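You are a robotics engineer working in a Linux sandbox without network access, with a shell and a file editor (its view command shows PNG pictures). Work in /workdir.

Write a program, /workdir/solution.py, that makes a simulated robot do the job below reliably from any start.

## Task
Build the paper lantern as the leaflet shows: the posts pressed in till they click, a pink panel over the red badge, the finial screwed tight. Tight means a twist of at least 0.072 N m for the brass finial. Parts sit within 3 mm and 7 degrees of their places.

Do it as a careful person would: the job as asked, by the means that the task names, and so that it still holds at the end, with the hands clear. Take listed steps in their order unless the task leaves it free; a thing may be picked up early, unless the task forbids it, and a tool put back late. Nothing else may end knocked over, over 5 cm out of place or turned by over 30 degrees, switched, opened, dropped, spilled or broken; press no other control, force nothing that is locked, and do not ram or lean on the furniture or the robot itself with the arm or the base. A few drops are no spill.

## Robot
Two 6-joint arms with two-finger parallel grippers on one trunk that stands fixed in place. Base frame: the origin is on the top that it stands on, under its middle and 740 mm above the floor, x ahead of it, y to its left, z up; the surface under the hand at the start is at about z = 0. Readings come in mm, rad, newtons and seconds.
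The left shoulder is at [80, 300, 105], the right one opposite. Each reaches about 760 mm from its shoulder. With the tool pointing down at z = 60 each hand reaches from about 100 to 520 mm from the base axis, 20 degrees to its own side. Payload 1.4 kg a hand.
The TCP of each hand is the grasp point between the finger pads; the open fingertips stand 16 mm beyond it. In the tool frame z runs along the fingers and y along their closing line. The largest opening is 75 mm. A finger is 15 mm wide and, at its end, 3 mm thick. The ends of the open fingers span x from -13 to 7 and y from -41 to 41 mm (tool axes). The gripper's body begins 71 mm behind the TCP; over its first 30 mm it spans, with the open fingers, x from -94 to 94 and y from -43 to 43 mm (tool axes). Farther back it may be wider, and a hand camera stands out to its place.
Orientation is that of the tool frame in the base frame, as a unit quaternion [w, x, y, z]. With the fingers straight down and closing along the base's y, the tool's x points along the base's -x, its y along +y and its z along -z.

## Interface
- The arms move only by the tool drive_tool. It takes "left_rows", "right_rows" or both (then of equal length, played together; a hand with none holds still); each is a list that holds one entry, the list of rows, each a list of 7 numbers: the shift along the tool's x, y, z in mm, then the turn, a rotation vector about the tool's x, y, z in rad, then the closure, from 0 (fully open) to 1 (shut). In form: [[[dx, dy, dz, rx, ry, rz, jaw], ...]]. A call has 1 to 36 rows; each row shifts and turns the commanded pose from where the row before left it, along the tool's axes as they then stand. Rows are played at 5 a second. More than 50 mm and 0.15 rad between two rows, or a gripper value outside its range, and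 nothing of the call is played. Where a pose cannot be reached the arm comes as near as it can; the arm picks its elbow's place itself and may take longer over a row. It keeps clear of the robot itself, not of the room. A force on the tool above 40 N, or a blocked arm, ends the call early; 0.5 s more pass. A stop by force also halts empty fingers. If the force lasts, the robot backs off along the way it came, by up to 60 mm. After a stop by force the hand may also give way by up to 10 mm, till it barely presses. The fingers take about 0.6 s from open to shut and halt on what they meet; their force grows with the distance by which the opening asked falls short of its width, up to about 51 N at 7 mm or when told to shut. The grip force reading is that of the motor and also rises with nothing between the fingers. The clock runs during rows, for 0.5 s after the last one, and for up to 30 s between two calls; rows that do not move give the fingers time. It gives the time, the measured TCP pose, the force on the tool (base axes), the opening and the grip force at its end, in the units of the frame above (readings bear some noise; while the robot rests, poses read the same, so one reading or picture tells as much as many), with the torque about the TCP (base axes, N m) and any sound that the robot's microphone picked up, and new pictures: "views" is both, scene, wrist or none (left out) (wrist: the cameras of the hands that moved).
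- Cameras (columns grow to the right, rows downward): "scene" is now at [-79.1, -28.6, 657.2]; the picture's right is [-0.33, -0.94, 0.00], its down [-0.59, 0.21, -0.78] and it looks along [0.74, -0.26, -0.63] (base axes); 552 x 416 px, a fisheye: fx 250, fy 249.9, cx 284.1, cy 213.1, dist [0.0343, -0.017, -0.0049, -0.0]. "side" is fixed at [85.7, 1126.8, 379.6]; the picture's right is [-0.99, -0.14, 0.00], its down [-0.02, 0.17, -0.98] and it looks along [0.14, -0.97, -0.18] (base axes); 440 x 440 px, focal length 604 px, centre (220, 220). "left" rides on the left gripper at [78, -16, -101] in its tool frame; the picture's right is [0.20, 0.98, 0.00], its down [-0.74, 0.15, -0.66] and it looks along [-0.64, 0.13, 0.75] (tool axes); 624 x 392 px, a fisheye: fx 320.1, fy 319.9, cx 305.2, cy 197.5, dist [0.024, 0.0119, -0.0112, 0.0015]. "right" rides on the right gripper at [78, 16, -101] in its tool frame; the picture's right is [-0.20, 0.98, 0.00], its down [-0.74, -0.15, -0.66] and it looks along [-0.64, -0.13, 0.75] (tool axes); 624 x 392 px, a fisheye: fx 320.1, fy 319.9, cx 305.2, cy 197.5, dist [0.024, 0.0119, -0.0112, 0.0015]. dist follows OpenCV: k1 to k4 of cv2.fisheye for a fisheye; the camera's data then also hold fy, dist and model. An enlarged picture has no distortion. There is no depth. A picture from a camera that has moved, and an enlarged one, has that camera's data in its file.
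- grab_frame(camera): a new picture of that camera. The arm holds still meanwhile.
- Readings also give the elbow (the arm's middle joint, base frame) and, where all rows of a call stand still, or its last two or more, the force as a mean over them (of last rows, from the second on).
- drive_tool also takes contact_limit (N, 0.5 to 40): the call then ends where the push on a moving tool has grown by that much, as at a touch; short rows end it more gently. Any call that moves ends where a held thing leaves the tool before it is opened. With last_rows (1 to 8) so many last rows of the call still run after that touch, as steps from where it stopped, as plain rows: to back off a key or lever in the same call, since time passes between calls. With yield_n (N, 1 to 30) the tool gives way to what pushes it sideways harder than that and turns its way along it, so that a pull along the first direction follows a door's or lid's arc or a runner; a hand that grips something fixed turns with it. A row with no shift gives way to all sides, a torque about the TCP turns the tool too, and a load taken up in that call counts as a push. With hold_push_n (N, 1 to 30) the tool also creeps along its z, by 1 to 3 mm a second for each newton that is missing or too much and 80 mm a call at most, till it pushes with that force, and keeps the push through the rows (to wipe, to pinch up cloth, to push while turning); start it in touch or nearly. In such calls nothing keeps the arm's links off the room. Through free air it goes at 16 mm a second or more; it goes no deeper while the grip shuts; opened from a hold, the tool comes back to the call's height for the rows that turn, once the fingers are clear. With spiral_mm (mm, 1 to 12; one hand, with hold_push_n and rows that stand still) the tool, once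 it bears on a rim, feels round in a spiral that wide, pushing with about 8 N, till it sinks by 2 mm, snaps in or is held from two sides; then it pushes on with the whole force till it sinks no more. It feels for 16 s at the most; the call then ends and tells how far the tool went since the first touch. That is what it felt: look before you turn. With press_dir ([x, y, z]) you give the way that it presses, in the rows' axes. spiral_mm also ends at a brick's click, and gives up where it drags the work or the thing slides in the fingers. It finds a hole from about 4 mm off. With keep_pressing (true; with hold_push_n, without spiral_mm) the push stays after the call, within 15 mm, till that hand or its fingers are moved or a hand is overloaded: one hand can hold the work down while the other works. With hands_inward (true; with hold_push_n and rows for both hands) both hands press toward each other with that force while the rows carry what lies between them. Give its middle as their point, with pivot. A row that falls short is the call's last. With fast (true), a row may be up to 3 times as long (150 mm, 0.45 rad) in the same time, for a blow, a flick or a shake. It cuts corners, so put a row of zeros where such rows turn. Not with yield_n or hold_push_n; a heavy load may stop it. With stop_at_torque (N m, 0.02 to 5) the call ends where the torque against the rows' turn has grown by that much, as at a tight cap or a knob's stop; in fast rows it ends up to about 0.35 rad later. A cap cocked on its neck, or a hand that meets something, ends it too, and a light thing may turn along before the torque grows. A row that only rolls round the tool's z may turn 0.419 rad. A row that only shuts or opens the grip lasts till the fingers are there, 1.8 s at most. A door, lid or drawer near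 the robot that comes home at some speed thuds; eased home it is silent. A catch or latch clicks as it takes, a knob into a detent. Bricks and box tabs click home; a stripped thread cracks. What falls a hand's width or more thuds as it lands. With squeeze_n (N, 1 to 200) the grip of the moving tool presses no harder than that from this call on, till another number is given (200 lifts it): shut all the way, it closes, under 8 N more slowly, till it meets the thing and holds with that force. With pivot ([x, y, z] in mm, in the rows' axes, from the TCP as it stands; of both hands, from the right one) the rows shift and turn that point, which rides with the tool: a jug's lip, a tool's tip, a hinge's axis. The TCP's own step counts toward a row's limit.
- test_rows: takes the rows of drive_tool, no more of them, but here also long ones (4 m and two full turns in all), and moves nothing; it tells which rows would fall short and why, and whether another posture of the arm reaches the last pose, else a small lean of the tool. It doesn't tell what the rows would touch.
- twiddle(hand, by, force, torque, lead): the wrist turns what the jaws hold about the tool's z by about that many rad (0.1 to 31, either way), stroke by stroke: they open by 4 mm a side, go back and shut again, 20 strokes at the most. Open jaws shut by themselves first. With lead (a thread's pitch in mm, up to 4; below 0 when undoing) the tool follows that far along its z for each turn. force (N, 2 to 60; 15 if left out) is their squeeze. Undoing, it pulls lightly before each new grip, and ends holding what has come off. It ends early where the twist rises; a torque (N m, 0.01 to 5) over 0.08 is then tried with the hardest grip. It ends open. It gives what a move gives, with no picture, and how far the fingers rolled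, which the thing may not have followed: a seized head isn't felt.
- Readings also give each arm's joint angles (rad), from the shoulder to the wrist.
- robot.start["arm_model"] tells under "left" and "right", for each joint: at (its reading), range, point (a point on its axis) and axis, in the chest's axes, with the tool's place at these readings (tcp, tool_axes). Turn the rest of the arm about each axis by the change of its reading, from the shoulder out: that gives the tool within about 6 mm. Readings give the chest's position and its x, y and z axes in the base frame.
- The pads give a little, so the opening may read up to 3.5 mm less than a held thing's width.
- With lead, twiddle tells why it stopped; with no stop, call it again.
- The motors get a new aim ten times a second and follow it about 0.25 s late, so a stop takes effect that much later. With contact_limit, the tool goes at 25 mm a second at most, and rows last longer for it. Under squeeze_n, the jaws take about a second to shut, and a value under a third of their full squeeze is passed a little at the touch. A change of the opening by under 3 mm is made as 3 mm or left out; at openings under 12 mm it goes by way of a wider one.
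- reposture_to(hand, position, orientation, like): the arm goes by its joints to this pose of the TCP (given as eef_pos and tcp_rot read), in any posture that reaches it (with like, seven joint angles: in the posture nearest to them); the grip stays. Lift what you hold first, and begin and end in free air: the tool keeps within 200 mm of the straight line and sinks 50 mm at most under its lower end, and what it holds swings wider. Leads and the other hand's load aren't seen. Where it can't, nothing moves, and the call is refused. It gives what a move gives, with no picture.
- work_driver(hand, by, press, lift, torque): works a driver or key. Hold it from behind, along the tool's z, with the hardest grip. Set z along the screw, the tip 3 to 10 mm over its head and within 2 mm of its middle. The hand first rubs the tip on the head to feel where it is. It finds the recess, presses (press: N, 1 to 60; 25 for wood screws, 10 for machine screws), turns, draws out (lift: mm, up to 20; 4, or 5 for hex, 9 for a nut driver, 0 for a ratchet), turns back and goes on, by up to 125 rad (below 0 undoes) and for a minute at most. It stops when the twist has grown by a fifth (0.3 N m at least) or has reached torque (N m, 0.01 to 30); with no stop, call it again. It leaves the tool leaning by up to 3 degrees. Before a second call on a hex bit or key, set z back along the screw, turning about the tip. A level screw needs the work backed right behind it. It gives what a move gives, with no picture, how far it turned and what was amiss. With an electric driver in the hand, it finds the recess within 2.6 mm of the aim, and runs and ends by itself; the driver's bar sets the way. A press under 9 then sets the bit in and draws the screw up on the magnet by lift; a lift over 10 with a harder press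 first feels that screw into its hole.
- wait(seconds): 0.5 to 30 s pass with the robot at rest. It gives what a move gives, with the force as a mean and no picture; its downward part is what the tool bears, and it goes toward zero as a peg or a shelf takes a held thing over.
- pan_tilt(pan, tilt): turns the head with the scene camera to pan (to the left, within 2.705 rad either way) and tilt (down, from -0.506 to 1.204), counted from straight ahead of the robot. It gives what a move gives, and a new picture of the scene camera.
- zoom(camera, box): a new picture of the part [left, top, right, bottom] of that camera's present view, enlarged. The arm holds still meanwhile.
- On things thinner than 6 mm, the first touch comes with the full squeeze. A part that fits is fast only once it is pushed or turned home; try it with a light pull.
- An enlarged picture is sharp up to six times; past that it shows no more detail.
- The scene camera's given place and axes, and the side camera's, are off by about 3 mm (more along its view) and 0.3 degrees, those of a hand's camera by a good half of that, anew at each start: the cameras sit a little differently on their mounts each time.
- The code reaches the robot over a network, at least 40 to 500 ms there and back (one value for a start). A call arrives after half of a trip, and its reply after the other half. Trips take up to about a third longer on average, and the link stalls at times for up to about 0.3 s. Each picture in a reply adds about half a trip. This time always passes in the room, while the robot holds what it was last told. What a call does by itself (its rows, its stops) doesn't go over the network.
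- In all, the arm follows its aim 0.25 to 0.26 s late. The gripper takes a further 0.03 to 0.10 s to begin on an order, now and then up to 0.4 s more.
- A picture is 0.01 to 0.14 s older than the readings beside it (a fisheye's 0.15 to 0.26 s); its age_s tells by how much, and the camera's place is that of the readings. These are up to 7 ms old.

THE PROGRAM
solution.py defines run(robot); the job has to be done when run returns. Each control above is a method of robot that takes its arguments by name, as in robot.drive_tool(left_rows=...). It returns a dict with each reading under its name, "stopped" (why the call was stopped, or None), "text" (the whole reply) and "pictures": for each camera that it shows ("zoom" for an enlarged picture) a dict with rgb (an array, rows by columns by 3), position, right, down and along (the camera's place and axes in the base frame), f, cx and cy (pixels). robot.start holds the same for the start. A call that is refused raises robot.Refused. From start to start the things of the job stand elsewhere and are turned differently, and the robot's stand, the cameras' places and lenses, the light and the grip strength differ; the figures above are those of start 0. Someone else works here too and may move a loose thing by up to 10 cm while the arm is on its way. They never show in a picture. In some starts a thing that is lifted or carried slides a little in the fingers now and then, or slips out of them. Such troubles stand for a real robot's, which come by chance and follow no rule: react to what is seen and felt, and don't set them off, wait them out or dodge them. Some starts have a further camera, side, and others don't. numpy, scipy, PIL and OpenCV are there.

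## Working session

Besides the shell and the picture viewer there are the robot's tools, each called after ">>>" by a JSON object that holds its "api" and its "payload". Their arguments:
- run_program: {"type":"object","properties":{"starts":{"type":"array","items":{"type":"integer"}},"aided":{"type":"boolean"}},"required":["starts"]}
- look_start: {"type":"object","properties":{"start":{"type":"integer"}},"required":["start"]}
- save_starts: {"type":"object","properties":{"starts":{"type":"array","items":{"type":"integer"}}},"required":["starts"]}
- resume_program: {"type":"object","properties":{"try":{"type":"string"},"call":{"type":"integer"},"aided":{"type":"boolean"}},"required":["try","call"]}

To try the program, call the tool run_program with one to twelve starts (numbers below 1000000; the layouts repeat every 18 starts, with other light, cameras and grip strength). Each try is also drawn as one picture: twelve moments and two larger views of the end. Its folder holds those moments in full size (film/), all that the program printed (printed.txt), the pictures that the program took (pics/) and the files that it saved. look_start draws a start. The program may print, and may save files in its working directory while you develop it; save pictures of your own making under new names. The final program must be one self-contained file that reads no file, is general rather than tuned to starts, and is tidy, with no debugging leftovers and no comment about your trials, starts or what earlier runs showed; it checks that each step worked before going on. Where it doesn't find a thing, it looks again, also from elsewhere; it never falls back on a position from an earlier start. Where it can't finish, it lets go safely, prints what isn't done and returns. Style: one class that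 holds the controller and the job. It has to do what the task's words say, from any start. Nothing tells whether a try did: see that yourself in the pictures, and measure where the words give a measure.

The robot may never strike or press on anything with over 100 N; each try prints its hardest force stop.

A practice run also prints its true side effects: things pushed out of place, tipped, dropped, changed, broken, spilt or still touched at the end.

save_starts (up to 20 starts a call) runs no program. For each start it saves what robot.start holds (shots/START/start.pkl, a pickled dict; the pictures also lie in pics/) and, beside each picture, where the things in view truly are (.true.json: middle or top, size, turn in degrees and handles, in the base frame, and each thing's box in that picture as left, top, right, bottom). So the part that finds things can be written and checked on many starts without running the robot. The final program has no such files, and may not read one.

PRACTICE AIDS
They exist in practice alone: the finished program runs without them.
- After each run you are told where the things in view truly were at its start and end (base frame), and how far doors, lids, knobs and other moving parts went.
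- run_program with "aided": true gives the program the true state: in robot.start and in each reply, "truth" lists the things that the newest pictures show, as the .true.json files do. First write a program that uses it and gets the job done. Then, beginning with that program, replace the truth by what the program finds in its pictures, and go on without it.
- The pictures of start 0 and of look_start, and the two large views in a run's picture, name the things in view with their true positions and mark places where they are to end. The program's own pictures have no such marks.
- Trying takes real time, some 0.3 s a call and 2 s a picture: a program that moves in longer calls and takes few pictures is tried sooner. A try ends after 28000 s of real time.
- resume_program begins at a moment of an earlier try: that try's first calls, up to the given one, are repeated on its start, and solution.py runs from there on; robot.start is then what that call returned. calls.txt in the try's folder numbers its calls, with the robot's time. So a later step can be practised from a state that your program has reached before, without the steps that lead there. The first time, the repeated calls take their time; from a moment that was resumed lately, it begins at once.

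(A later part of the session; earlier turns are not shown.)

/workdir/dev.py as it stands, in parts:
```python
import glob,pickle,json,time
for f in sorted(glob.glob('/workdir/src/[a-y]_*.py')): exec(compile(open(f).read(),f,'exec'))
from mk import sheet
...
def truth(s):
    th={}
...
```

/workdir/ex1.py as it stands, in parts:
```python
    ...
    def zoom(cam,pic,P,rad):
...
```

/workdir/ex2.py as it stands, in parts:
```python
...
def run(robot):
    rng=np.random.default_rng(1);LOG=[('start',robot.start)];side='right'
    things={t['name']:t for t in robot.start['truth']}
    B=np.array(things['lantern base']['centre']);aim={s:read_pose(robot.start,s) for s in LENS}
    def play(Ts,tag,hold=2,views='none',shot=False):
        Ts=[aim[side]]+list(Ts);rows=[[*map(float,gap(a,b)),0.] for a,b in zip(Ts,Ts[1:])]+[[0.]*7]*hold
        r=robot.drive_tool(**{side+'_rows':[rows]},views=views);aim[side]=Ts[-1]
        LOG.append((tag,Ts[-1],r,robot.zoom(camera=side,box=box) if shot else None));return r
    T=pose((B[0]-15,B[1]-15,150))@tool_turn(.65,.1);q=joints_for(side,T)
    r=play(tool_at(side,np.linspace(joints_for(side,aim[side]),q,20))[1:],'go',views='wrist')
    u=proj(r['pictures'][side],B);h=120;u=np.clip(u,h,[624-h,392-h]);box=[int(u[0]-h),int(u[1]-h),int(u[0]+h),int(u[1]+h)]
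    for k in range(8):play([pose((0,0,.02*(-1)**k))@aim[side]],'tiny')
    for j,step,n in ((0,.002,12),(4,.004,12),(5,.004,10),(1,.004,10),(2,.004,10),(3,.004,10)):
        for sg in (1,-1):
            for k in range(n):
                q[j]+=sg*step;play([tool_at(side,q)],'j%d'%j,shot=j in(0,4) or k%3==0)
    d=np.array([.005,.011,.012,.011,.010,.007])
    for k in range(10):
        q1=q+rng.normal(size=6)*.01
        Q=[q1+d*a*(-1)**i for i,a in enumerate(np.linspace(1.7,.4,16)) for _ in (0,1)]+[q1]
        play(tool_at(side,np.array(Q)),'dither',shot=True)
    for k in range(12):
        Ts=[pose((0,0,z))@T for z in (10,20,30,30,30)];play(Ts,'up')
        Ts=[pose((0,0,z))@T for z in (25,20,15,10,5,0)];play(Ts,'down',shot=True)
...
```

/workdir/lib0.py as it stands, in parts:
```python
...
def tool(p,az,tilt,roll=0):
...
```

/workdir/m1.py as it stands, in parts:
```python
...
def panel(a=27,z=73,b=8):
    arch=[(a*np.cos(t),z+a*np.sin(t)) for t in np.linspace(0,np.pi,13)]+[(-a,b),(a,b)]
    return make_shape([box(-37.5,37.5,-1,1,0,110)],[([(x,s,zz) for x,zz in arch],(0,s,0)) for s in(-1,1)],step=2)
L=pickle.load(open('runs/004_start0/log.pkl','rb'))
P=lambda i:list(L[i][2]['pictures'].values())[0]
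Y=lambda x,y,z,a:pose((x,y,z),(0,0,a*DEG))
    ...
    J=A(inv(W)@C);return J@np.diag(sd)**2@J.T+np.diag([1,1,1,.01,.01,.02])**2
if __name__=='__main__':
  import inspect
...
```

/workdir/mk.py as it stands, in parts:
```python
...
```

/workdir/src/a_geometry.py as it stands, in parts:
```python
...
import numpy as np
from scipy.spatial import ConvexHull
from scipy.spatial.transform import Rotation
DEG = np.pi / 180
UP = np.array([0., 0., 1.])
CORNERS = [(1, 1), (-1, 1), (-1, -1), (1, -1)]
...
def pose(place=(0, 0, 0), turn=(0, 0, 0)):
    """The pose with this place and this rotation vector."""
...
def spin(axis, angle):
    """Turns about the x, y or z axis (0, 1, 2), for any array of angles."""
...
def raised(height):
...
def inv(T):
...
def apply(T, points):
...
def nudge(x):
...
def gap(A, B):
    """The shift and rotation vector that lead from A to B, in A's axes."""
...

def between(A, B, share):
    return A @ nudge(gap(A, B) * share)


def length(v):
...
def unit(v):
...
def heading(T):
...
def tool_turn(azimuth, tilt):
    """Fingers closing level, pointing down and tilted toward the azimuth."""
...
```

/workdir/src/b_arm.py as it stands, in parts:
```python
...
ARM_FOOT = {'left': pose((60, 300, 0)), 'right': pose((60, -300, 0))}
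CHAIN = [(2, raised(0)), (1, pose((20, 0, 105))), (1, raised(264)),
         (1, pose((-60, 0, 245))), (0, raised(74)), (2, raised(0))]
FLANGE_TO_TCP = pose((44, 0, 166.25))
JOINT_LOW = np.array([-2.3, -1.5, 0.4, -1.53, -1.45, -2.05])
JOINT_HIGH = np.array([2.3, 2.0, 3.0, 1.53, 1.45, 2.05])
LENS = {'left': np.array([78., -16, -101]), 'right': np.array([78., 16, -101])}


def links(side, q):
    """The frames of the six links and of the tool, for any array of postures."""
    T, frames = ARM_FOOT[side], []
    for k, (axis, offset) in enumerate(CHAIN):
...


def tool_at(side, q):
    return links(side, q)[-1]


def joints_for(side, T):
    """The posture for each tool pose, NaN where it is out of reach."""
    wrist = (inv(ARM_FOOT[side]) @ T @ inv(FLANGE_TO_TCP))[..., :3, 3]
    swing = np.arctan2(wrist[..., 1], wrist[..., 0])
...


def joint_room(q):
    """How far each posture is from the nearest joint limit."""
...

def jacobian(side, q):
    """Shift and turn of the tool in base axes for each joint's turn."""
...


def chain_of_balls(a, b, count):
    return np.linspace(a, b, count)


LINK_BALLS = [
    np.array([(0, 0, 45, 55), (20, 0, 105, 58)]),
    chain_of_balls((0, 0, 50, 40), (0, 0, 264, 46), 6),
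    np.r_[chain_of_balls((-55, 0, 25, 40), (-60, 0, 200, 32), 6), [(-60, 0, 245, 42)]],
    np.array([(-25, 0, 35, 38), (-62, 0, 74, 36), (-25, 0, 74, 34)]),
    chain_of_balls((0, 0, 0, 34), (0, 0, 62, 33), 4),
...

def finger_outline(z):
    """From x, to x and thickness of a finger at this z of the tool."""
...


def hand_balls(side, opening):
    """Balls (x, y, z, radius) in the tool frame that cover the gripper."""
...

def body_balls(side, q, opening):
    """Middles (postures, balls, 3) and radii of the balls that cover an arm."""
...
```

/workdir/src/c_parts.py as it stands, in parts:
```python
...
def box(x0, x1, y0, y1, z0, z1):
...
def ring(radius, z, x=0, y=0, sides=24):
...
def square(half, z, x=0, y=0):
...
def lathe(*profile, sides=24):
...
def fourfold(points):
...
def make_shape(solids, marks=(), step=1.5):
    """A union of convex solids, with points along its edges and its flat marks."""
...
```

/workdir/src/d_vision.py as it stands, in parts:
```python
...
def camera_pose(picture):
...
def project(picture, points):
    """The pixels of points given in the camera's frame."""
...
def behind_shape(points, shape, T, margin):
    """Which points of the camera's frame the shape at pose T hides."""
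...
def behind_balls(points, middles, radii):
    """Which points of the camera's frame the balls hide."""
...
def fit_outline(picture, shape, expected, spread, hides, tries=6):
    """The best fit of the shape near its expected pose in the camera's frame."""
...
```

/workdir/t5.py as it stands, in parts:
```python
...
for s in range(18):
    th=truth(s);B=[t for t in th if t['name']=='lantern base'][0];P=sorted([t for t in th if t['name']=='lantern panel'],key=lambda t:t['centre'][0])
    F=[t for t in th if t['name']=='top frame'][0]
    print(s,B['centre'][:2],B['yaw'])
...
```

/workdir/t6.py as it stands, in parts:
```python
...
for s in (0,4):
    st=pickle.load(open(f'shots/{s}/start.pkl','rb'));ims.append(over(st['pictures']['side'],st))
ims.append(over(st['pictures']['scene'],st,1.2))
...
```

View /workdir/tmp/b.png

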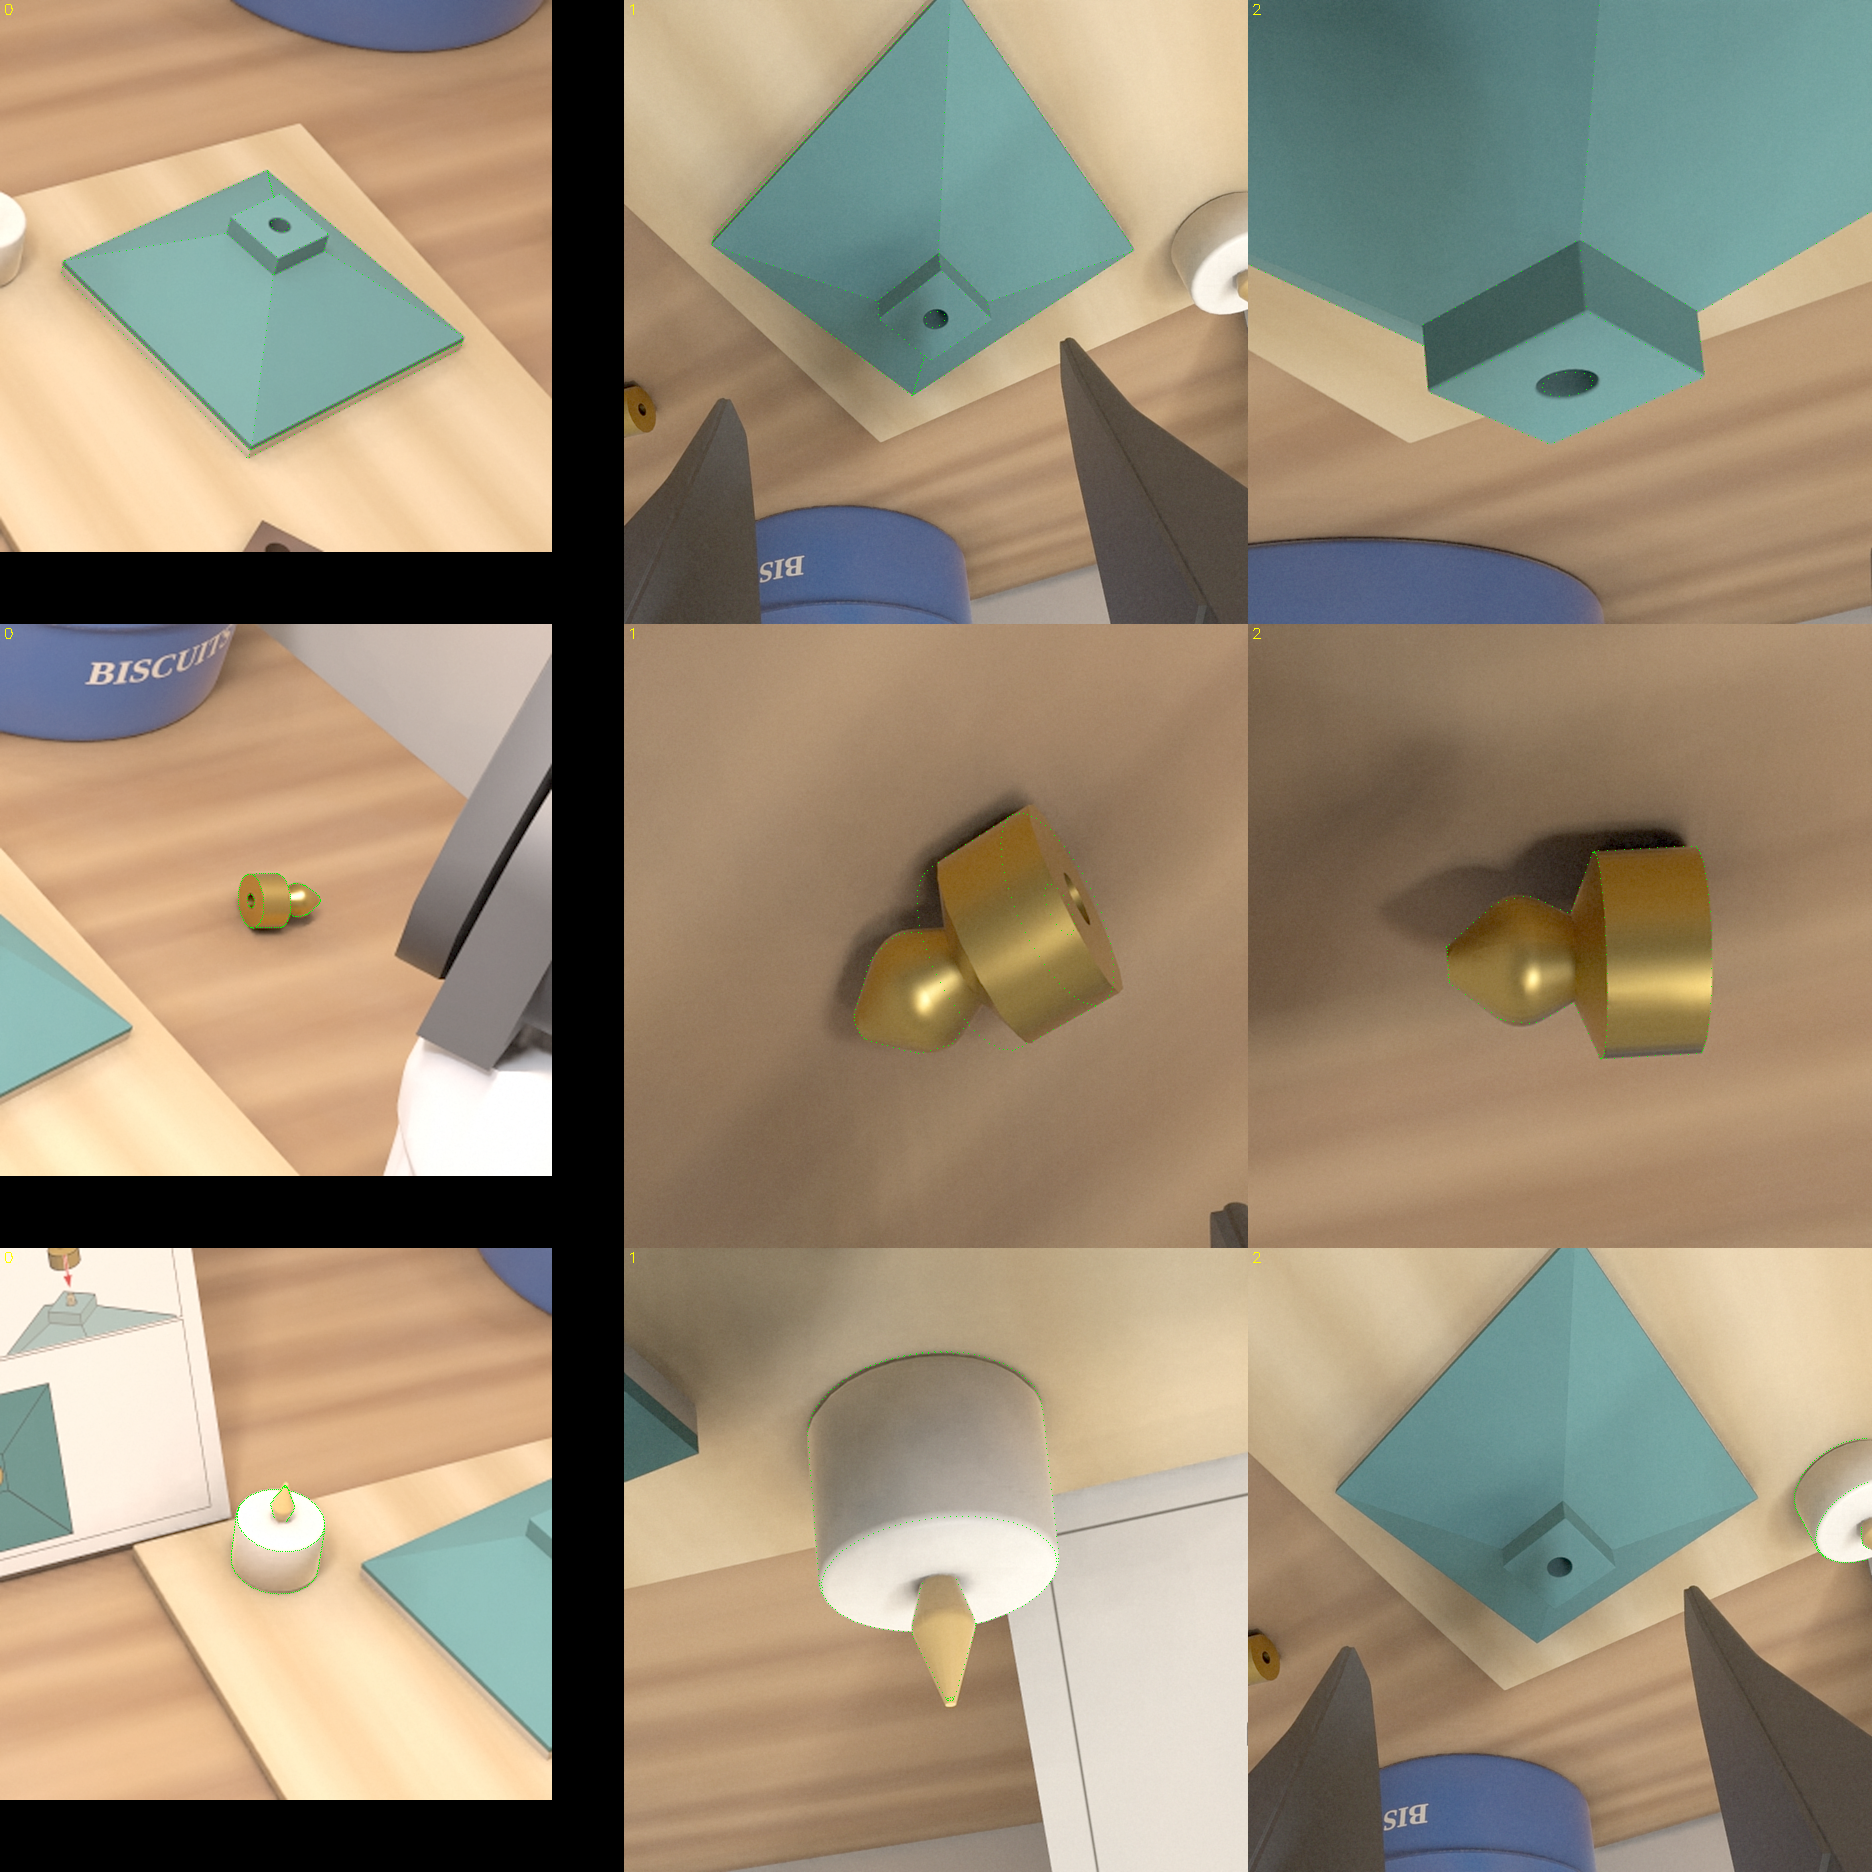

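```bash
cd /workdir
cat >> src/c_parts.py <<'E'
def block(x, y, z0, z1, at=(0, 0)):
    """A box for keeping clear of: its pose and its half sizes."""
    return pose((*at, (z0 + z1) / 2)), np.array([x, y, (z1 - z0) / 2])


def fill_with_balls(blocks):
    balls = []
    for T, half in blocks:
        pitch = np.clip(half.min(), 7, 12)
        spans = [np.linspace(-1, 1, int(np.ceil(h / pitch))) * max(h - pitch * .7, 0) for h in half]
        middles = apply(T, np.stack(np.meshgrid(*spans), -1).reshape(-1, 3))
        balls.append(np.c_[middles, np.full(len(middles), min(pitch, half.min() + 2))])
    return np.concatenate(balls)


def make_kinds():
    """Each kind of part: its shape with z up from its foot, its bulk and its symmetry."""
    def kind(shape, blocks, ways):
        return Record(shape=shape, blocks=blocks, balls=fill_with_balls(blocks), ways=ways)

    column = [(x, y, z) for z, inner in ((10, 1.8), (117, 1.8), (122, 4.2))
              for x in (inner, 9) for y in (inner, 9)]
    frame_side = [(x * a, a, z) for a in (34, 54) for x in (-1, 1) for z in (0, 8)]
    arch = [(27 * np.cos(a), 76 + 27 * np.sin(a)) for a in np.linspace(0, np.pi, 13)]
    arch += [(-27, 8), (27, 8)]
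    eaves = fourfold([(58.5, -58.5, 4.9), (58.5, 58.5, 4.9)])
    return {
        'base': kind(make_shape(
            [box(-56, 56, -56, 56, 0, 26)],
            [(square(5.36, 26, 43 * a, 43 * b), UP) for a, b in CORNERS] + [(ring(20.15, 26), UP)]),
            [block(56, 57, 0, 26)], 1),
        'light': kind(make_shape(
            [lathe((18, 0), (19, 1), (19, 26), (18.6, 26.8), (17.8, 27.2), sides=32),
             lathe((2.7, 27.2), (5.1, 35.3), (.6, 47), sides=12)], step=1),
            [block(18, 18, 0, 27), block(5, 5, 27, 47)], 24),
        'post': kind(make_shape(
            fourfold(column) + [box(-4, 4, -4, 4, 10, 122), square(4, 0) + square(5, 1) + square(5, 10),
                                lathe((4, 122), (4, 126.5), (2.6, 129), sides=12)], step=1),
            [block(9, 9, 0, 122), block(4, 4, 122, 129)], 4),
        'panel': kind(make_shape(
            [box(-37.5, 37.5, -1, 1, 0, 110)],
            [([(x, y, z) for x, z in arch], (0, y, 0)) for y in (-1, 1)], step=2),
            [block(37.5, 1, 0, 110)], 2),
        'frame': kind(make_shape(
            fourfold(frame_side) + [box(-34, 34, -8, 8, 0, 19.4),
                                    lathe((3, 19.4), (3, 60), (1.8, 62), sides=12)],
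            [(ring(4.9, 8, 43 * a, 43 * b, 16), UP) for a, b in CORNERS]),
            [block(54, 10, 0, 8, (0, y)) for y in (-44, 44)]
            + [block(10, 34, 0, 8, (x, 0)) for x in (-44, 44)]
            + [block(34, 8, 0, 19.4), block(3, 3, 19.4, 62)], 2),
        'roof': kind(make_shape(
            [square(58.5, 0) + square(58.5, 7.6) + square(14, 41), square(13.8, 40) + square(13.8, 51)],
            [(ring(4, 51, sides=16), UP)] + [(e, unit(e.mean(0) * [1, 1, 0])) for e in eaves]),
            [block(58.5, 58.5, 0, 11), block(45, 45, 11, 21), block(30, 30, 21, 32),
             block(13.8, 13.8, 32, 51)], 4),
        'finial': kind(make_shape(
            [lathe((12, 0), (12, 12), (5.1, 15)),
             lathe((5.1, 15), (6.7, 18.5), (7.5, 20.5), (6.7, 24), (2, 30))],
            [(ring(3.2, 0, sides=16), -UP)], step=.8),
            [block(11, 11, 0, 13), block(7, 7, 13, 30)], 24),
    }


E
python3 - <<'E'
s=open('/workdir/src/b_arm.py').read()
s=s.replace('''def links(side, q):
    """The frames of the six links and of the tool, for any array of postures."""
    T, frames = ARM_FOOT[side], []''','''def links(foot, q):
    """The frames of the six links and of the tool, for any array of postures."""
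    T, frames = foot, []''')
s=s.replace('''def tool_at(side, q):
    return links(side, q)[-1]''','''def tool_at(foot, q):
    return links(foot, q)[-1]''')
s=s.replace('''def joints_for(side, T):
    """The posture for each tool pose, NaN where it is out of reach."""
    wrist = (inv(ARM_FOOT[side]) @ T @ inv(FLANGE_TO_TCP))[..., :3, 3]''','''def joints_for(foot, T):
    """The posture for each tool pose, NaN where it is out of reach."""
    T = inv(foot) @ T
    wrist = (T @ inv(FLANGE_TO_TCP))[..., :3, 3]''')
a=s.index('def jacobian');b=s.index('def chain_of_balls')
s=s[:a]+'''def joint_twists(foot, q):
    """For each joint, the twist (as in adjoint) that its turn gives the tool."""
    return np.array([adjoint(T)[:, 3 + axis] for T, (axis, _) in zip(links(foot, q), CHAIN)]).T


def weight_torques(q):
    """The torque in N m that the arm's own weight puts on each joint."""
    frames = links(np.eye(4), q)
    torques, mass, moment = np.zeros(np.shape(q)), 0, 0
    for k, kilos, middle in LINK_WEIGHTS[::-1]:
        T = frames[k]
        mass += kilos
        moment = moment + kilos * (T[..., :3, :3] @ middle + T[..., :3, 3])
        torque = np.cross(moment - mass * T[..., :3, 3], -9.81e-3 * UP)
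        torques[..., k] = (torque * T[..., :3, CHAIN[k][0]]).sum(-1)
    return torques


'''+s[b:]
s=s.replace('''LENS = {''','''LINK_WEIGHTS = [(1, 1.47, (0, 0, 132)), (2, .98, (-54, 0, 121)), (3, .47, (-54, 0, 58)),
                (4, .4, (0, 0, 3)), (5, .75, (0, 0, 70))]
JOINT_PLAY = np.array([2.8, 0, 0, 0, 1.5, .7]) * 1e-3
JOINT_SAG = np.array([0, .55, 1.8, 4.5, 18, 0]) * 1e-3      # rad per N m
JOINT_LAG = np.array([4, 8, 8.5, 8, 8, 6]) * 1e-3           # what friction takes of a command
JOINT_STIFFNESS = np.array([60, 60, 60, 10, 10, 10])        # N m per rad
LENS = {''')
a=s.index('def body_balls')
s=s[:a]+'''def body_balls(foot, q, hand):
    """Middles (postures, balls, 3) and radii of the balls that cover an arm."""
    frames = links(foot, np.atleast_2d(q))
    groups = list(zip(frames, LINK_BALLS)) + [(frames[-1], hand)]
    return (np.concatenate([apply(T, balls[:, :3]) for T, balls in groups], 1),
            np.concatenate([balls[:, 3] for _, balls in groups]))


def distance_to_block(points, T, half):
    excess = abs(apply(inv(T), points)) - half
    return length(np.maximum(excess, 0)) + np.minimum(excess.max(-1), 0)


'''
s=s.replace('''def chain_of_balls(a, b, count):
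    return np.linspace(a, b, count)


''','').replace('chain_of_balls','np.linspace')
open('/workdir/src/b_arm.py','w').write(s)
s=open('/workdir/src/a_geometry.py').read()
s=s.replace('''def between(''','''def adjoint(T):
    """Takes a small nudge in T's axes to a twist about the origin of T's parent."""
    R = T[:3, :3]
    return np.block([[R, np.cross(T[:3, 3], R.T).T], [np.zeros((3, 3)), R]])


def between(''')
s=s.replace('from scipy.spatial import ConvexHull','from scipy.sparse.csgraph import dijkstra\nfrom scipy.spatial import ConvexHull')
open('/workdir/src/a_geometry.py','w').write(s)
E
cat > src/e_core.py <<'E'
# ---------------------------------------------------------------- the controller and the job

class Setback(Exception):
    """A step did not go as planned."""


class LanternBuilder:

    def __init__(self, robot):
        self.robot = robot
        self.random = np.random.default_rng(1)
        self.kinds = make_kinds()
        self.covariance = np.zeros((0, 0))
        self.nodes, self.parts, self.arms = {}, {}, {}
        self.racks = []
        self.right_bound, self.left_bound = -430, None
        self.heard = ''
        start = robot.start
        self.views = dict(start['pictures'])
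        self.head = camera_pose(self.views['scene'])
        self.head_angles = start['head pan, tilt']
        self.add_node('scene', 'head', np.eye(4), [3, 3, 4, .006, .006, .006])
        for side in ARM_FOOT:
            self.add_arm(side, start)

    # ------------------------------------------------------------ what is where

    def add_states(self, deviations):
        n = len(self.covariance)
        self.covariance = np.pad(self.covariance, (0, len(deviations)))
        self.covariance[n:, n:] = np.diag(np.square(deviations))
        return slice(n, n + len(deviations))

    def add_node(self, name, parent, local, deviations):
        self.nodes[name] = Record(name=name, parent=parent, local=local,
                                  states=self.add_states(deviations))
        return self.nodes[name]

    def add_arm(self, side, start):
        """An arm truly stands off its readings by its foot, joint offsets, sag and slack."""
        read = self.read_pose(start, side)
        mount = inv(read) @ camera_pose(start['pictures'][side])
        arm = self.arms[side] = Record(
            side=side, aim=read, q=joints_for(ARM_FOOT[side], read), mount=mount,
            width=start[side + '_width'], jaw=1 - min(start[side + '_width'] / 75, 1),
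            force=np.zeros(3), load=None, way=np.zeros(6), trim=np.zeros(6), calibrated=False,
            offset=np.zeros(6), sag=JOINT_SAG.copy(), slack=np.zeros(6),
            foot=self.add_node(side + ' foot', None, ARM_FOOT[side], [10, 10, 10, .01, .025, .005]),
            offset_states=self.add_states([.03, .025, .025, .05, .035, .045]),
            sag_states=self.add_states(JOINT_SAG * .4 + 2e-4),
            slack_states=self.add_states(SLACK))
        self.add_node(side + ' camera', side, mount, [1.5, 1.5, 2, .004, .004, .004])
        read_q = arm.q
        for swing in (-.8, 0, .8):
            for rest in ((0, 1.8, 1.3), (.7, 1.1, 1.1)):
                arm.q = np.array([swing, *rest, 0, 0])
                T, twists = self.frame(side)
                error = gap(T, tool_at(ARM_FOOT[side], arm.q))
                trust = np.diag([1 / 12 ** 2] * 3 + [0] * 3)
                self.correct(adjoint(inv(T)) @ twists, trust, trust @ error)
        arm.q = read_q

    @staticmethod
    def read_pose(reply, side):
        w, x, y, z = reply[side + '_tcp_rot']
        return pose(reply[side + '_eef_pos'], Rotation.from_quat([x, y, z, w]).as_rotvec())

    @staticmethod
    def misreading(arm, q):
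        return arm.offset + arm.sag * weight_torques(q)

    def posture(self, arm):
        return arm.q + self.misreading(arm, arm.q) + arm.slack

    def where(self, name):
        if name is None:
            return np.eye(4)
        if name == 'head':
            return self.head
        if name in self.arms:
            return tool_at(self.arms[name].foot.local, self.posture(self.arms[name]))
        return self.where(self.nodes[name].parent) @ self.nodes[name].local

    def frame(self, name):
        """The pose of a hand, camera or part, and its twist for each state's error."""
        T = self.where(name)
        if name in (None, 'head'):
            return T, np.zeros((6, len(self.covariance)))
        if name in self.arms:
            arm = self.arms[name]
            twists = self.frame(arm.foot.name)[1]
            joints = joint_twists(arm.foot.local, self.posture(arm))
            twists[:, arm.offset_states] = twists[:, arm.slack_states] = joints
            twists[:, arm.sag_states] = joints * weight_torques(arm.q)
        else:
            twists = self.frame(self.nodes[name].parent)[1]
            twists[:, self.nodes[name].states] = adjoint(T)
        return T, twists

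    def relation(self, seer, name):
        """The pose of one thing in another's frame, and its nudge for each state's error."""
        (A, seer_twists), (B, twists) = self.frame(seer), self.frame(name)
        return inv(A) @ B, adjoint(inv(B)) @ (twists - seer_twists)

    def correct(self, slopes, information, pull):
        """The Kalman step for a measurement in information form."""
        cross = self.covariance @ slopes.T
        gain = cross @ inv(np.eye(len(pull)) + information @ slopes @ cross)
        self.covariance -= gain @ information @ cross.T
        self.covariance = (self.covariance + self.covariance.T) / 2
        step = gain @ pull
        for node in self.nodes.values():
            node.local = node.local @ nudge(step[node.states])
        for arm in self.arms.values():
            arm.offset = arm.offset + step[arm.offset_states]
            arm.sag = arm.sag + step[arm.sag_states]
            arm.slack = arm.slack + step[arm.slack_states]

    def doubt(self, node, deviations, axes=np.eye(4)):
        """Adds doubt to a node's pose; the deviations are in the given frame of its parent."""
        A = adjoint(inv(node.local) @ axes)
        self.covariance[node.states, node.states] += A @ np.diag(np.square(deviations)) @ A.T

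    def attach(self, node, parent, local, deviations, axes=None):
        """Starts a node's pose afresh. Its doubt is in the parent's axes unless given."""
        node.parent, node.local = parent, local
        self.covariance[node.states] = self.covariance[:, node.states] = 0
        self.doubt(node, deviations, pose(local[:3, 3]) if axes is None else axes)

    def add_part(self, name, kind, T, deviations):
        if name not in self.parts:
            self.parts[name] = self.add_node(name, None, T, np.zeros(6))
        part = self.parts[name]
        part.kind, part.buried, part.seat = kind, 0, None
        self.attach(part, None, T, deviations)
        return part

    def take_posture(self, arm, read):
        """Takes a new reading. The joints' play takes up the first of any move."""
        q = joints_for(ARM_FOOT[arm.side], read)
        moved, arm.q = q - arm.q, q
        keep = np.exp(-max(abs(moved).max() - .0015, 0) / np.where(JOINT_PLAY > 0, .012, .4))
        arm.slack = np.where(JOINT_PLAY > 0, np.clip(arm.slack - moved, -JOINT_PLAY - 1e-3 * keep,
                                                     JOINT_PLAY + 1e-3 * keep), arm.slack * keep)
        self.covariance[arm.slack_states] *= keep[:, None]
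        self.covariance[:, arm.slack_states] *= keep
        self.covariance[arm.slack_states, arm.slack_states] += np.diag((1 - keep ** 2) * SLACK ** 2)

    def take(self, reply):
        for side, arm in self.arms.items():
            if side + '_eef_pos' in reply:
                self.take_posture(arm, self.read_pose(reply, side))
                arm.width = reply[side + '_width']
                arm.force = np.array(reply.get(side + '_mean force', reply[side + '_contact_force']))
        self.heard += reply['text']
        return reply

E
cat >> src/b_arm.py <<'E'
SLACK = np.array([1.6, .7, .7, .9, 1., .8]) * 1e-3          # what stays unknown after a move


E
cat > src/f_see.py <<'E'
    # ------------------------------------------------------------ looking

    def turn_head(self, point):
        ahead = point - self.head[:3, 3]
        self.head_angles = [float(np.arctan2(ahead[1], ahead[0])),
                            float(min(np.arctan2(-ahead[2], length(ahead[:2])), 1.2))]
        reply = self.take(self.robot.pan_tilt(pan=self.head_angles[0], tilt=self.head_angles[1]))
        self.views['scene'] = reply['pictures']['scene']
        self.head = camera_pose(self.views['scene'])

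    def snap(self, camera, point=None, radius=0):
        """A picture from the scene camera or a hand; enlarged round the point, if given."""
        node = camera if camera == 'scene' else camera + ' camera'
        if point is None:
            picture = self.take(self.robot.grab_frame(camera=camera))['pictures'][camera]
        else:
            if camera == 'scene' and unit(apply(inv(self.head), point))[2] < np.cos(.42):
                self.turn_head(point)
            view, seen = self.views[camera], apply(inv(self.where(node)), point)
            size = np.array(view['rgb'].shape[1::-1])
            half = np.clip(view['f'] * radius / length(seen), size[0] / 14, size[1] / 2 - 1)
            middle = np.clip(project(view, seen), half, size - half)
            corners = [int(v) for v in (*(middle - half), *(middle + half))]
            picture = self.robot.zoom(camera=camera, box=corners)['pictures']['zoom']
        if camera == 'scene':
            self.head = camera_pose(picture)
        else:
            self.take_posture(self.arms[camera], camera_pose(picture) @ inv(self.arms[camera].mount))
        picture['node'] = node
        return picture

    def hider(self, camera, name):
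        """A test for which points of the camera's frame are hidden by all but the named part."""
        C = self.where(camera)
        balls = []
        for side, arm in self.arms.items():
            middles, radii = body_balls(arm.foot.local, self.posture(arm), hand_balls(side, arm.width))
            middles = apply(inv(C), middles[0])
            outside = length(middles) > radii + 12
            balls.append((middles[outside], radii[outside] + (2.5 if arm.calibrated else 8)))
        middles, radii = (np.concatenate(v) for v in zip(*balls))
        others = [(self.kinds[part.kind].shape, inv(C) @ self.where(part.name))
                  for part in self.parts.values() if part.name != name]
        buried = self.parts[name].buried if name in self.parts else 0

        def hides(points):
            hidden = behind_balls(points, middles, radii) | (apply(C, points)[:, 2] < buried - 3)
            for shape, T in others:
                if behind_balls(points, apply(T, [shape.middle]), length(shape.half[None]) * 2).any():
                    hidden |= behind_shape(points, shape, T, 0.6)
            return hidden
        return hides

    def measure(self, picture, name, least=0.55, tries=5):
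        """Fits a part in the picture and, if it is there, corrects the whole estimate.

        Returns whether it is there, or None if the picture cannot tell.
        """
        shape = self.kinds[self.parts[name].kind].shape
        expected, slopes = self.relation(picture['node'], name)
        floor = np.diag(np.square([.08, .08, .08, .0012, .0012, .0012]))
        spread = slopes @ self.covariance @ slopes.T + 4 * floor
        fit = fit_outline(picture, shape, expected, spread, self.hider(picture['node'], name), tries)
        if not fit or fit.shown < 90:
            return None
        if fit.score < least or fit.surprise > 60:
            return False
        away = gap(expected, fit.T)
        floor += np.diag(np.square(.04 * np.repeat(length(away.reshape(2, 3)), 3)))
        soften = inv(np.eye(6) + fit.information @ floor)
        self.correct(slopes, soften @ fit.information, soften @ (fit.pull + fit.information @ away))
        return True

    def middle(self, name):
        return apply(self.where(name), self.kinds[self.parts[name].kind].shape.middle)

E
cat > src/g_move.py <<'E'
    # ------------------------------------------------------------ keeping clear

    def obstacles(self, skip=()):
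        """The table, the far side with the leaflet and crockery, the side bounds and the parts."""
        blocks = [block(2000, 2000, -500, 0), block(300, 2000, 0, 145, (832, 0)),
                  (pose((512, 0, 0), (0, 29 * DEG, 0)) @ pose((50, 0, 155)), np.array([50, 2000, 155])),
                  block(2000, 100, 0, 1500, (0, self.right_bound - 100)),
                  block(50, 50, 0, 110), (pose((0, 0, 100), (0, -12 * DEG, 0)), np.array([35, 35, 700]))]
        if self.left_bound is not None:
            blocks.append(block(1000, 300, 0, 58, (1180, self.left_bound + 300)))
        for name, part in self.parts.items():
            if name not in skip:
                T = self.where(name)
                blocks += [(T @ B, half) for B, half in self.kinds[part.kind].blocks]
        return blocks + self.racks

    def clearance(self, arm, Q, hand, blocks, other_arm=True):
        """The least free distance of the arm in each posture."""
        middles, radii = body_balls(arm.foot.local, Q, hand)
        gaps = [(distance_to_block(middles[:, 2:], *B) - radii[2:]).min(1) for B in blocks]
        own = length(middles[:, 15:, None] - middles[:, None, :6]) - radii[15:, None] - radii[:6]
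        gaps.append(own.min((1, 2)) - 10)
        if other_arm:
            other = self.other(arm)
            theirs, sizes = body_balls(other.foot.local, self.posture(other), HAND_BULK)
            between_arms = length(middles[:, :, None] - theirs[0]) - radii[:, None] - sizes
            gaps.append(between_arms.min((1, 2)) - 25)
        return np.min(gaps, 0)

    def other(self, arm):
        return self.arms['left' if arm.side == 'right' else 'right']

    def hand_with_load(self, arm):
        hand = hand_balls(arm.side, max(arm.width, 75 * (1 - arm.jaw)))
        if arm.load:
            balls = self.kinds[arm.load.kind].balls
            hand = np.r_[hand, np.c_[apply(arm.load.local, balls[:, :3]), balls[:, 3]]]
        return hand

    def room(self, arm, Q):
        return joint_room(Q - arm.offset - arm.sag * weight_torques(np.nan_to_num(Q)))

    def find_way(self, arm, goal):
        """Postures from here to the goal, joined by free straight moves of the joints."""
        ends = np.array([self.posture(arm), goal])
        hand = self.hand_with_load(arm)
        blocks = self.obstacles([arm.load.name] if arm.load else [])
        tight = self.clearance(arm, ends, hand, blocks)
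        places = tool_at(arm.foot.local, ends)[:, :3, 3]

        def free(Q):
            away = length(tool_at(arm.foot.local, Q)[:, None, :3, 3] - places)
            need = np.minimum((np.minimum(.7 * tight, tight - 1) + .15 * away).min(1), 22)
            return self.clearance(arm, Q, hand, blocks) > need

        def distance(a, b):
            return length((a - b) * [450, 400, 300, 200, 170, 100])

        def leg_is_free(a, b):
            return free(np.linspace(a, b, 3 + int(distance(a, b) / 14))).all()

        if leg_is_free(*ends):
            return [goal]
        for spread in (.12, .3, .5):
            share = np.clip(self.random.uniform(-.4, 1.4, (70, 1)), 0, 1)
            lifts = self.random.uniform(0, 1, (70, 1)) * [0, -.4, -.2, 0, 0, 0]
            stops = ends[0] + share * (goal - ends[0]) + lifts + spread * self.random.normal(size=(70, 6))
            stops = np.clip(stops, JOINT_LOW + .06 + arm.offset, JOINT_HIGH - .06 + arm.offset)
            stops = np.r_[ends, stops[free(stops)]]
            cost = distance(stops[:, None], stops) + 60
            cost[0, 1] = cost[1, 0] = np.inf
            proven = set()
            for _ in range(120):
                before, way = dijkstra(cost, indices=1, return_predecessors=True)[1], [0]
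                if before[0] < 0:
                    break
                while way[-1] != 1:
                    way.append(before[way[-1]])
                for leg in zip(way, way[1:]):
                    if leg not in proven and not leg_is_free(*stops[list(leg)]):
                        cost[leg] = cost[leg[::-1]] = np.inf
                        break
                    proven.add(leg)
                else:
                    return list(stops[way[1:]])
        raise Setback(f'no free way for the {arm.side} arm')

    # ------------------------------------------------------------ moving

    def play(self, arm, aims, rest=1, **options):
        """Plays commanded poses, one a row, and then rests for some rows."""
        aims = [arm.aim, *aims]
        aims += aims[-1:] * rest
        for i in range(0, len(aims) - 1, 36):
            batch = aims[i:i + 37]
            rows = [[*map(float, gap(a, b)), float(arm.jaw)] for a, b in zip(batch, batch[1:])]
            reply = self.take(self.robot.drive_tool(**{arm.side + '_rows': [rows]}, **options))
            arm.aim = batch[-1]
            if reply['stopped']:
                arm.aim = tool_at(ARM_FOOT[arm.side], arm.q + arm.trim)
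                arm.way = np.zeros(6)
                raise Setback(f'the {arm.side} arm was stopped: {reply["stopped"]}')
        return reply

    def follow(self, arm, Q, rest=1, push=0., **options):
        """Moves through true postures, one a row, leading each joint by its friction and play."""
        commands, last = [], self.posture(arm)
        for q in Q:
            arm.way = np.where(abs(q - last) > 4e-4, np.sign(q - last), arm.way)
            commands.append(q + (JOINT_LAG + JOINT_PLAY) * arm.way)
            last = q
        commands = np.array(commands) - self.misreading(arm, np.asarray(Q)) + arm.trim + push
        commands = np.clip(commands, JOINT_LOW, JOINT_HIGH)
        aims = []
        for T in tool_at(ARM_FOOT[arm.side], commands):
            last = aims[-1] if aims else arm.aim
            step = gap(last, T)
            count = int(max(length(step[:3]) / 46, length(step[3:]) / .14)) + 1
            aims += [between(last, T, k / count) for k in range(1, count)] + [T]
        return self.play(arm, aims, rest, **options)

    def travel(self, arm, goal):
        """Goes to a true posture by a free way."""
        last = self.posture(arm)
        for stop in self.find_way(arm, goal):
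            poses = tool_at(arm.foot.local, np.linspace(last, stop, 11))
            steps = np.array([gap(a, b) for a, b in zip(poses, poses[1:])])
            rows = 3 + int(12 * max(length(steps[:, :3]).max() / 40, length(steps[:, 3:]).max() / .125))
            share = np.linspace(0, 1, rows + 1)[1:, None]
            share -= np.sin(2 * np.pi * share) / (2 * np.pi) * .25
            arm.trim = arm.trim * .6
            self.follow(arm, last + share * (stop - last), rest=0)
            last = stop

    def line_to(self, arm, T, step):
        """The true postures along the straight way to a tool pose, a step apart."""
        here = self.where(arm.side)
        away = gap(here, T)
        count = 1 + int(max(length(away[:3]), 120 * length(away[3:])) / step)
        Q = joints_for(arm.foot.local, np.array([between(here, T, (k + 1) / count)
                                                 for k in range(count)]))
        if self.room(arm, Q).min() < -.01:
            raise Setback(f'the {arm.side} arm cannot reach')
        return Q

    def glide(self, arm, T, step=8, **options):
        return self.follow(arm, self.line_to(arm, T, step), **options)

    def settle(self, arm, T, within=0.7, point=(0, 0, 0), tries=5):
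        """Works the joints' friction off till this point of the tool is where pose T has it."""
        goal = self.line_to(arm, T, 1e3)[0]
        for _ in range(tries):
            here = self.where(arm.side)
            off = length((apply(here, point) - apply(T, point)) * [1, 1, .6])
            if off < within and length(gap(here, T)[3:]) < .015 * within:
                return True
            error = goal - self.posture(arm)
            arm.trim = np.clip(arm.trim + .7 * error, -.04, .04)
            self.follow(arm, [np.where(abs(error) > 8e-4, goal, self.posture(arm))])
        return False

    def set_jaws(self, arm, opening, **options):
        arm.jaw = 1 - opening / 75
        return self.play(arm, [], rest=2, **options)

E
python3 - <<'E'
s=open('/workdir/src/b_arm.py').read()
s=s.replace('''def finger_outline''','''HAND_BULK = np.array([(-44, 0, -60, 75), (-10, 0, -15, 50), (30, 0, -115, 25), (85, 0, -110, 38)])


def finger_outline''').replace(''']


HAND_BULK''',''']
HAND_BULK''')
open('/workdir/src/b_arm.py','w').write(s)
E
cat > src/h_plan.py <<'E'
    # ------------------------------------------------------------ choosing grips

    def grips(self, part):
        """Ways to hold an upright part: the tool's pose in the part's frame, and a cost."""
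        hold = HOLDS[part.kind]
        ways = self.kinds[part.kind].ways
        return [(raised(z) @ tool_turn(k * 2 * np.pi / ways, tilt * DEG) @ raised(-hold.pad),
                 abs(tilt - hold.tilts[0]) * (.3 if tilt < hold.tilts[0] else 1) + 8 * rank)
                for rank, z in enumerate(hold.heights) for k in range(ways)
                for tilt in range(hold.tilts[1], hold.tilts[2] + 1, 4)]

    def plan(self, part, seat, sides=ARM_FOOT, grips=None, extra=(), skip=()):
        """The best arm, grip and turn of the seat for putting a part on this seat (a world pose).

        With grips given, the part is in the hand already.
        """
        hold, ways = HOLDS[part.kind], self.kinds[part.kind].ways
        picking = grips is None
        G, cost = (np.array(v) for v in zip(*(self.grips(part) if picking else grips)))
        T, turns = self.where(part.name), spin(2, np.arange(ways) * 2 * np.pi / ways)
        back = raised(-hold.back)
        picks = np.stack([T @ G @ back, T @ G, raised(hold.lift) @ T @ G], 1)
        seats = (seat @ turns)[None, :] @ G[:, None]
        loose = raised(hold.let_go) @ seats
        places = np.stack([raised(hold.entry + HOVER) @ seats, loose, loose @ back], 2)
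        options = []
        for side in sides:
            arm = self.arms[side]
            Qa, Qb = joints_for(arm.foot.local, picks), joints_for(arm.foot.local, places)
            strain_a = self.strain(arm, Qa).max(1) if picking else np.zeros(len(G))
            strain_b = self.strain(arm, Qb).max(2)
            if ways > 4:
                strain_b[strain_b > np.sort(strain_b, 1)[:, 1:2]] = np.inf
            total = (cost + strain_a)[:, None] + 1.5 * strain_b
            options += [(total[g, k], side, g, k, Qa[g], Qb[g, k])
                        for g, k in zip(*np.nonzero(np.isfinite(total)))]
        blocks = self.obstacles([part.name, *skip]) + list(extra)
        best, gaps = None, {}
        for total, side, g, k, Qa, Qb in sorted(options, key=lambda option: option[0])[:150]:
            if best and total > best.cost:
                break
            arm, hand = self.arms[side], hand_balls(side, hold.opening)
            if picking and (side, g) not in gaps:
                gaps[side, g] = self.clearance(arm, Qa, hand, blocks, False).min()
            free = gaps.get((side, g), np.inf)
            if free > hold.free:
                free = min(free, self.clearance(arm, Qb, hand, blocks, False).min())
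            total += 3 * max(hold.free + 6 - free, 0)
            if free > hold.free and not (best and best.cost < total):
                best = Record(cost=total, arm=arm, grip=G[g], turn=turns[k], free=free, Qa=Qa, Qb=Qb)
        return best

    def strain(self, arm, Q):
        """A cost for postures near a joint limit or far out, where the arm is softest."""
        room = self.room(arm, Q)
        Q = np.nan_to_num(Q)
        strain = (150 * np.maximum(.12 - room, 0) + 25 * np.maximum(1.3 - Q[..., 2], 0) ** 2
                  + 10 * np.maximum(Q[..., 1], 0) ** 2 + 5 * Q[..., 4] ** 2 + Q[..., 5] ** 2)
        return np.where(room > .035, strain, np.inf)

E
cat >> src/c_parts.py <<'E'
def holding(heights, pad, tilts, opening, lift, entry, let_go, back=50, free=2):
    """How a kind of part is handled.

    heights: where on its axis it may be gripped, best first; pad: how far beyond the TCP
    that point lies; tilts: the best, least and most tilt of the tool in degrees; opening:
    of the jaws round it; lift: what frees it from where it stands; entry: how far over its
    seat it first meets the lantern; let_go: how far over its seat it is let go; back: how far
    the hand stands back before and after; free: the least room round the fingers.
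    """
    return Record(**locals())


HOLDS = {
    'light': holding([20], 9, (8, -8, 44), 58, 30, 12, 2, free=0),
    'post': holding([88, 98, 108], 0, (8, -8, 56), 40, 28, 10, 0),
    'panel': holding([100], 4, (20, 0, 72), 24, 32, 112, 10),
    'frame': holding([11], 7, (8, -8, 48), 34, 25, 7, 0, free=0),
    'roof': holding([46], 11, (16, 0, 56), 48, 25, 16, 0, back=35),
}
HOVER = 6


E
cat > p1.py <<'E'
exec(open('dev.py').read().replace("for f in sorted(glob.glob('/workdir/src/[a-y]_*.py')): exec(compile(open(f).read(),f,'exec'))","exec(''.join(open(f).read() for f in sorted(glob.glob('/workdir/src/[a-y]_*.py'))))"))
import sys
NAMES={'lantern base':'base','lantern panel':'panel','battery tea light':'light','top frame':'frame','lantern roof':'roof','lantern post':'post','brass finial':'finial'}
def world(s):
    st=pickle.load(open(f'shots/{s}/start.pkl','rb'));b=LanternBuilder(Record(start=st));n={}
    for t in sorted(truth(s),key=lambda t:t['centre'][0]):
        k=NAMES.get(t['name'])
        if k:
            n[k]=n.get(k,0)+1;T=pose((*t['centre'][:2],t['centre'][2]-t['size'][2]/2),(0,0,t['yaw']*DEG))
            b.add_part(k+(f' {n[k]}' if k in('post','panel') else ''),k,T,[1]*6)
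            if k in('post','panel'):b.racks.append((T@raised(-T[2,3])@raised(13),np.array([42,12,13]) if k=='panel' else np.array([16,36,11])))
    ys=[b.where(n)[1,3] for n in b.parts];b.right_bound=min(-430,min(ys)-120);b.left_bound=max(ys)+60
    return b
def tilt(p):
    if not p:return '  ---  '
    return '%s%3d/%-3d'%(p.arm.side[0],round(np.arccos(-p.grip[2,2])/DEG),p.cost)
def rehearse(b,yaw,shift=(0,0)):
    keep={n:p.local for n,p in b.parts.items()};B=b.parts['base'].local=pose(b.where('base')[:3,3]+[*shift,0],(0,0,yaw*DEG));o=''
    seats=[('light',raised(14))]+[(f'post {i+1}',pose((43*a,43*c,16))) for i,(a,c) in enumerate(CORNERS)]
    seats+=[('panel 1',pose((0,-43,26))),('panel 2',pose((0,43,26))),('panel 3',pose((43,0,26),(0,0,np.pi/2))),('panel 4',pose((-43,0,26),(0,0,np.pi/2))),('frame',raised(138)),('roof',raised(141))]
    for n,S in seats:
        if n in b.parts:o+=' '+tilt(b.plan(b.parts[n],B@S));b.parts[n].local=B@S
        else:o+='    ?    '
    for n,T in keep.items():b.parts[n].local=T
    return o
if __name__=='__main__':
  for s in range(18):
    t0=time.time();b=world(s);y=heading(b.where('base'))/DEG
    print('%2d'%s,b.where('base')[:2,3],'%4d'%y,rehearse(b,y),'%.1f'%(time.time()-t0))
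E
export OMP_NUM_THREADS=1 OPENBLAS_NUM_THREADS=1; python3 p1.py
```

```text
 0 [ 268. -136.]  -97  r  8/16  r  8/1   r 12/8   r 16/15  r 28/32  r 32/19  r 40/28  r 36/32  l 48/51  r 20/17  r 32/22  1.0
 1 [ 309. -114.]  -90  r  8/12  r  8/5   r 16/13  l 16/16  l 32/33  r 36/26  r 48/38  r 44/36  l 52/56    ---   r 24/11  1.2
 2 [267. -99.]  -89  r  8/12  r 12/10  l 16/17  l 12/9   l 24/26  r 36/26  r 40/35  r 48/46  r 60/65  r 20/19  r 28/16  1.3
 3 [307. 212.]  -92  r 36/51  l  8/1   l  8/0   l  8/0   l  8/2     ---     ---   l 28/10  l 24/8   r 48/54  l 24/14  1.2
 4 [ 277. -168.]  -82  r 12/23  r  8/1   r  8/3   r 16/12  r 20/23  l 48/38  l 52/46  r 32/22  r 44/38    ---   r 24/9   1.2
 5 [317. 249.]  -88  r 44/60  l  8/0   l  8/0   l  8/0   l 12/7     ---     ---   l 28/11  l 28/18    ---   l 20/9   0.9
 6 [ 272. -164.]  -75  r  8/10  r  8/1   r 12/6   r 16/15  r 24/32  l 48/37  l 48/42  r 36/26  r 48/43    ---   r 48/41  1.3
 7 [278. -99.]  -76  r  8/11  r 12/6   l 16/14  l 12/10  l 28/28  l 36/25  l 40/32  r 48/40  r 60/62  r 24/40  r 24/9   1.2
 8 [313. 245.]  -62  r 44/58  l  8/1   l  8/0   l  8/1   l 12/8   l 40/28  l 44/40  l 36/23  l 32/24  l 24/21  l 44/45  0.9
 9 [289. 228.] -109  l 28/50  l  8/0   l  8/0   l  8/0   l 12/6     ---     ---   l 24/9   l 28/15  r 48/50  l 24/14  1.2
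10 [316. -50.]  -96  r  8/14  r 16/18  l 16/18  l 12/8   l 20/20  r 40/32  r 48/42  r 56/55  r 64/74  r 20/17  r 28/14  1.3
11 [ 305. -133.] -115  r  8/11  r 12/7   r 12/13  l 20/19  l 32/36  r 28/17  r 36/25  r 48/52  l 44/45  r 16/11  r 24/9   1.2
12 [ 263. -133.] -101  r  8/13  r 12/8   r 16/14  l 16/14  l 28/31  r 32/22  r 36/30  r 44/41  r 56/57  r 16/21  r 28/15  1.3
13 [ 315. -158.]  -98  r  8/15  r  8/2   r 12/9   r 20/19  r 32/34  r 40/26  r 48/39  r 40/34  l 56/59  r 20/25  r 24/13  1.3
14 [ 318. -149.] -108  r  8/19  r  8/3   r 12/10  r 20/19  r 28/36  r 32/17  r 36/24  r 40/34  l 52/50  r 20/14  r 28/14  1.2
15 [303. -81.]  -65  r  8/11  r 12/11  l 16/12  l 12/10  l 28/28  l 32/35  l 36/31  r 52/41  r 60/58  l 48/76  r 20/7   1.3
16 [ 279. -136.] -121  r  0/22  r 12/7   r 12/8   r 16/13  r 20/22  r 32/17  r 32/22    ---     ---   r 16/10  r 24/8   1.0
17 [269. -60.] -128  r  8/14  r 16/12  l 20/17  l  8/4   l 16/16  r 36/24  r 44/32  l 36/28  l 32/33    ---   r 20/4   1.3
```

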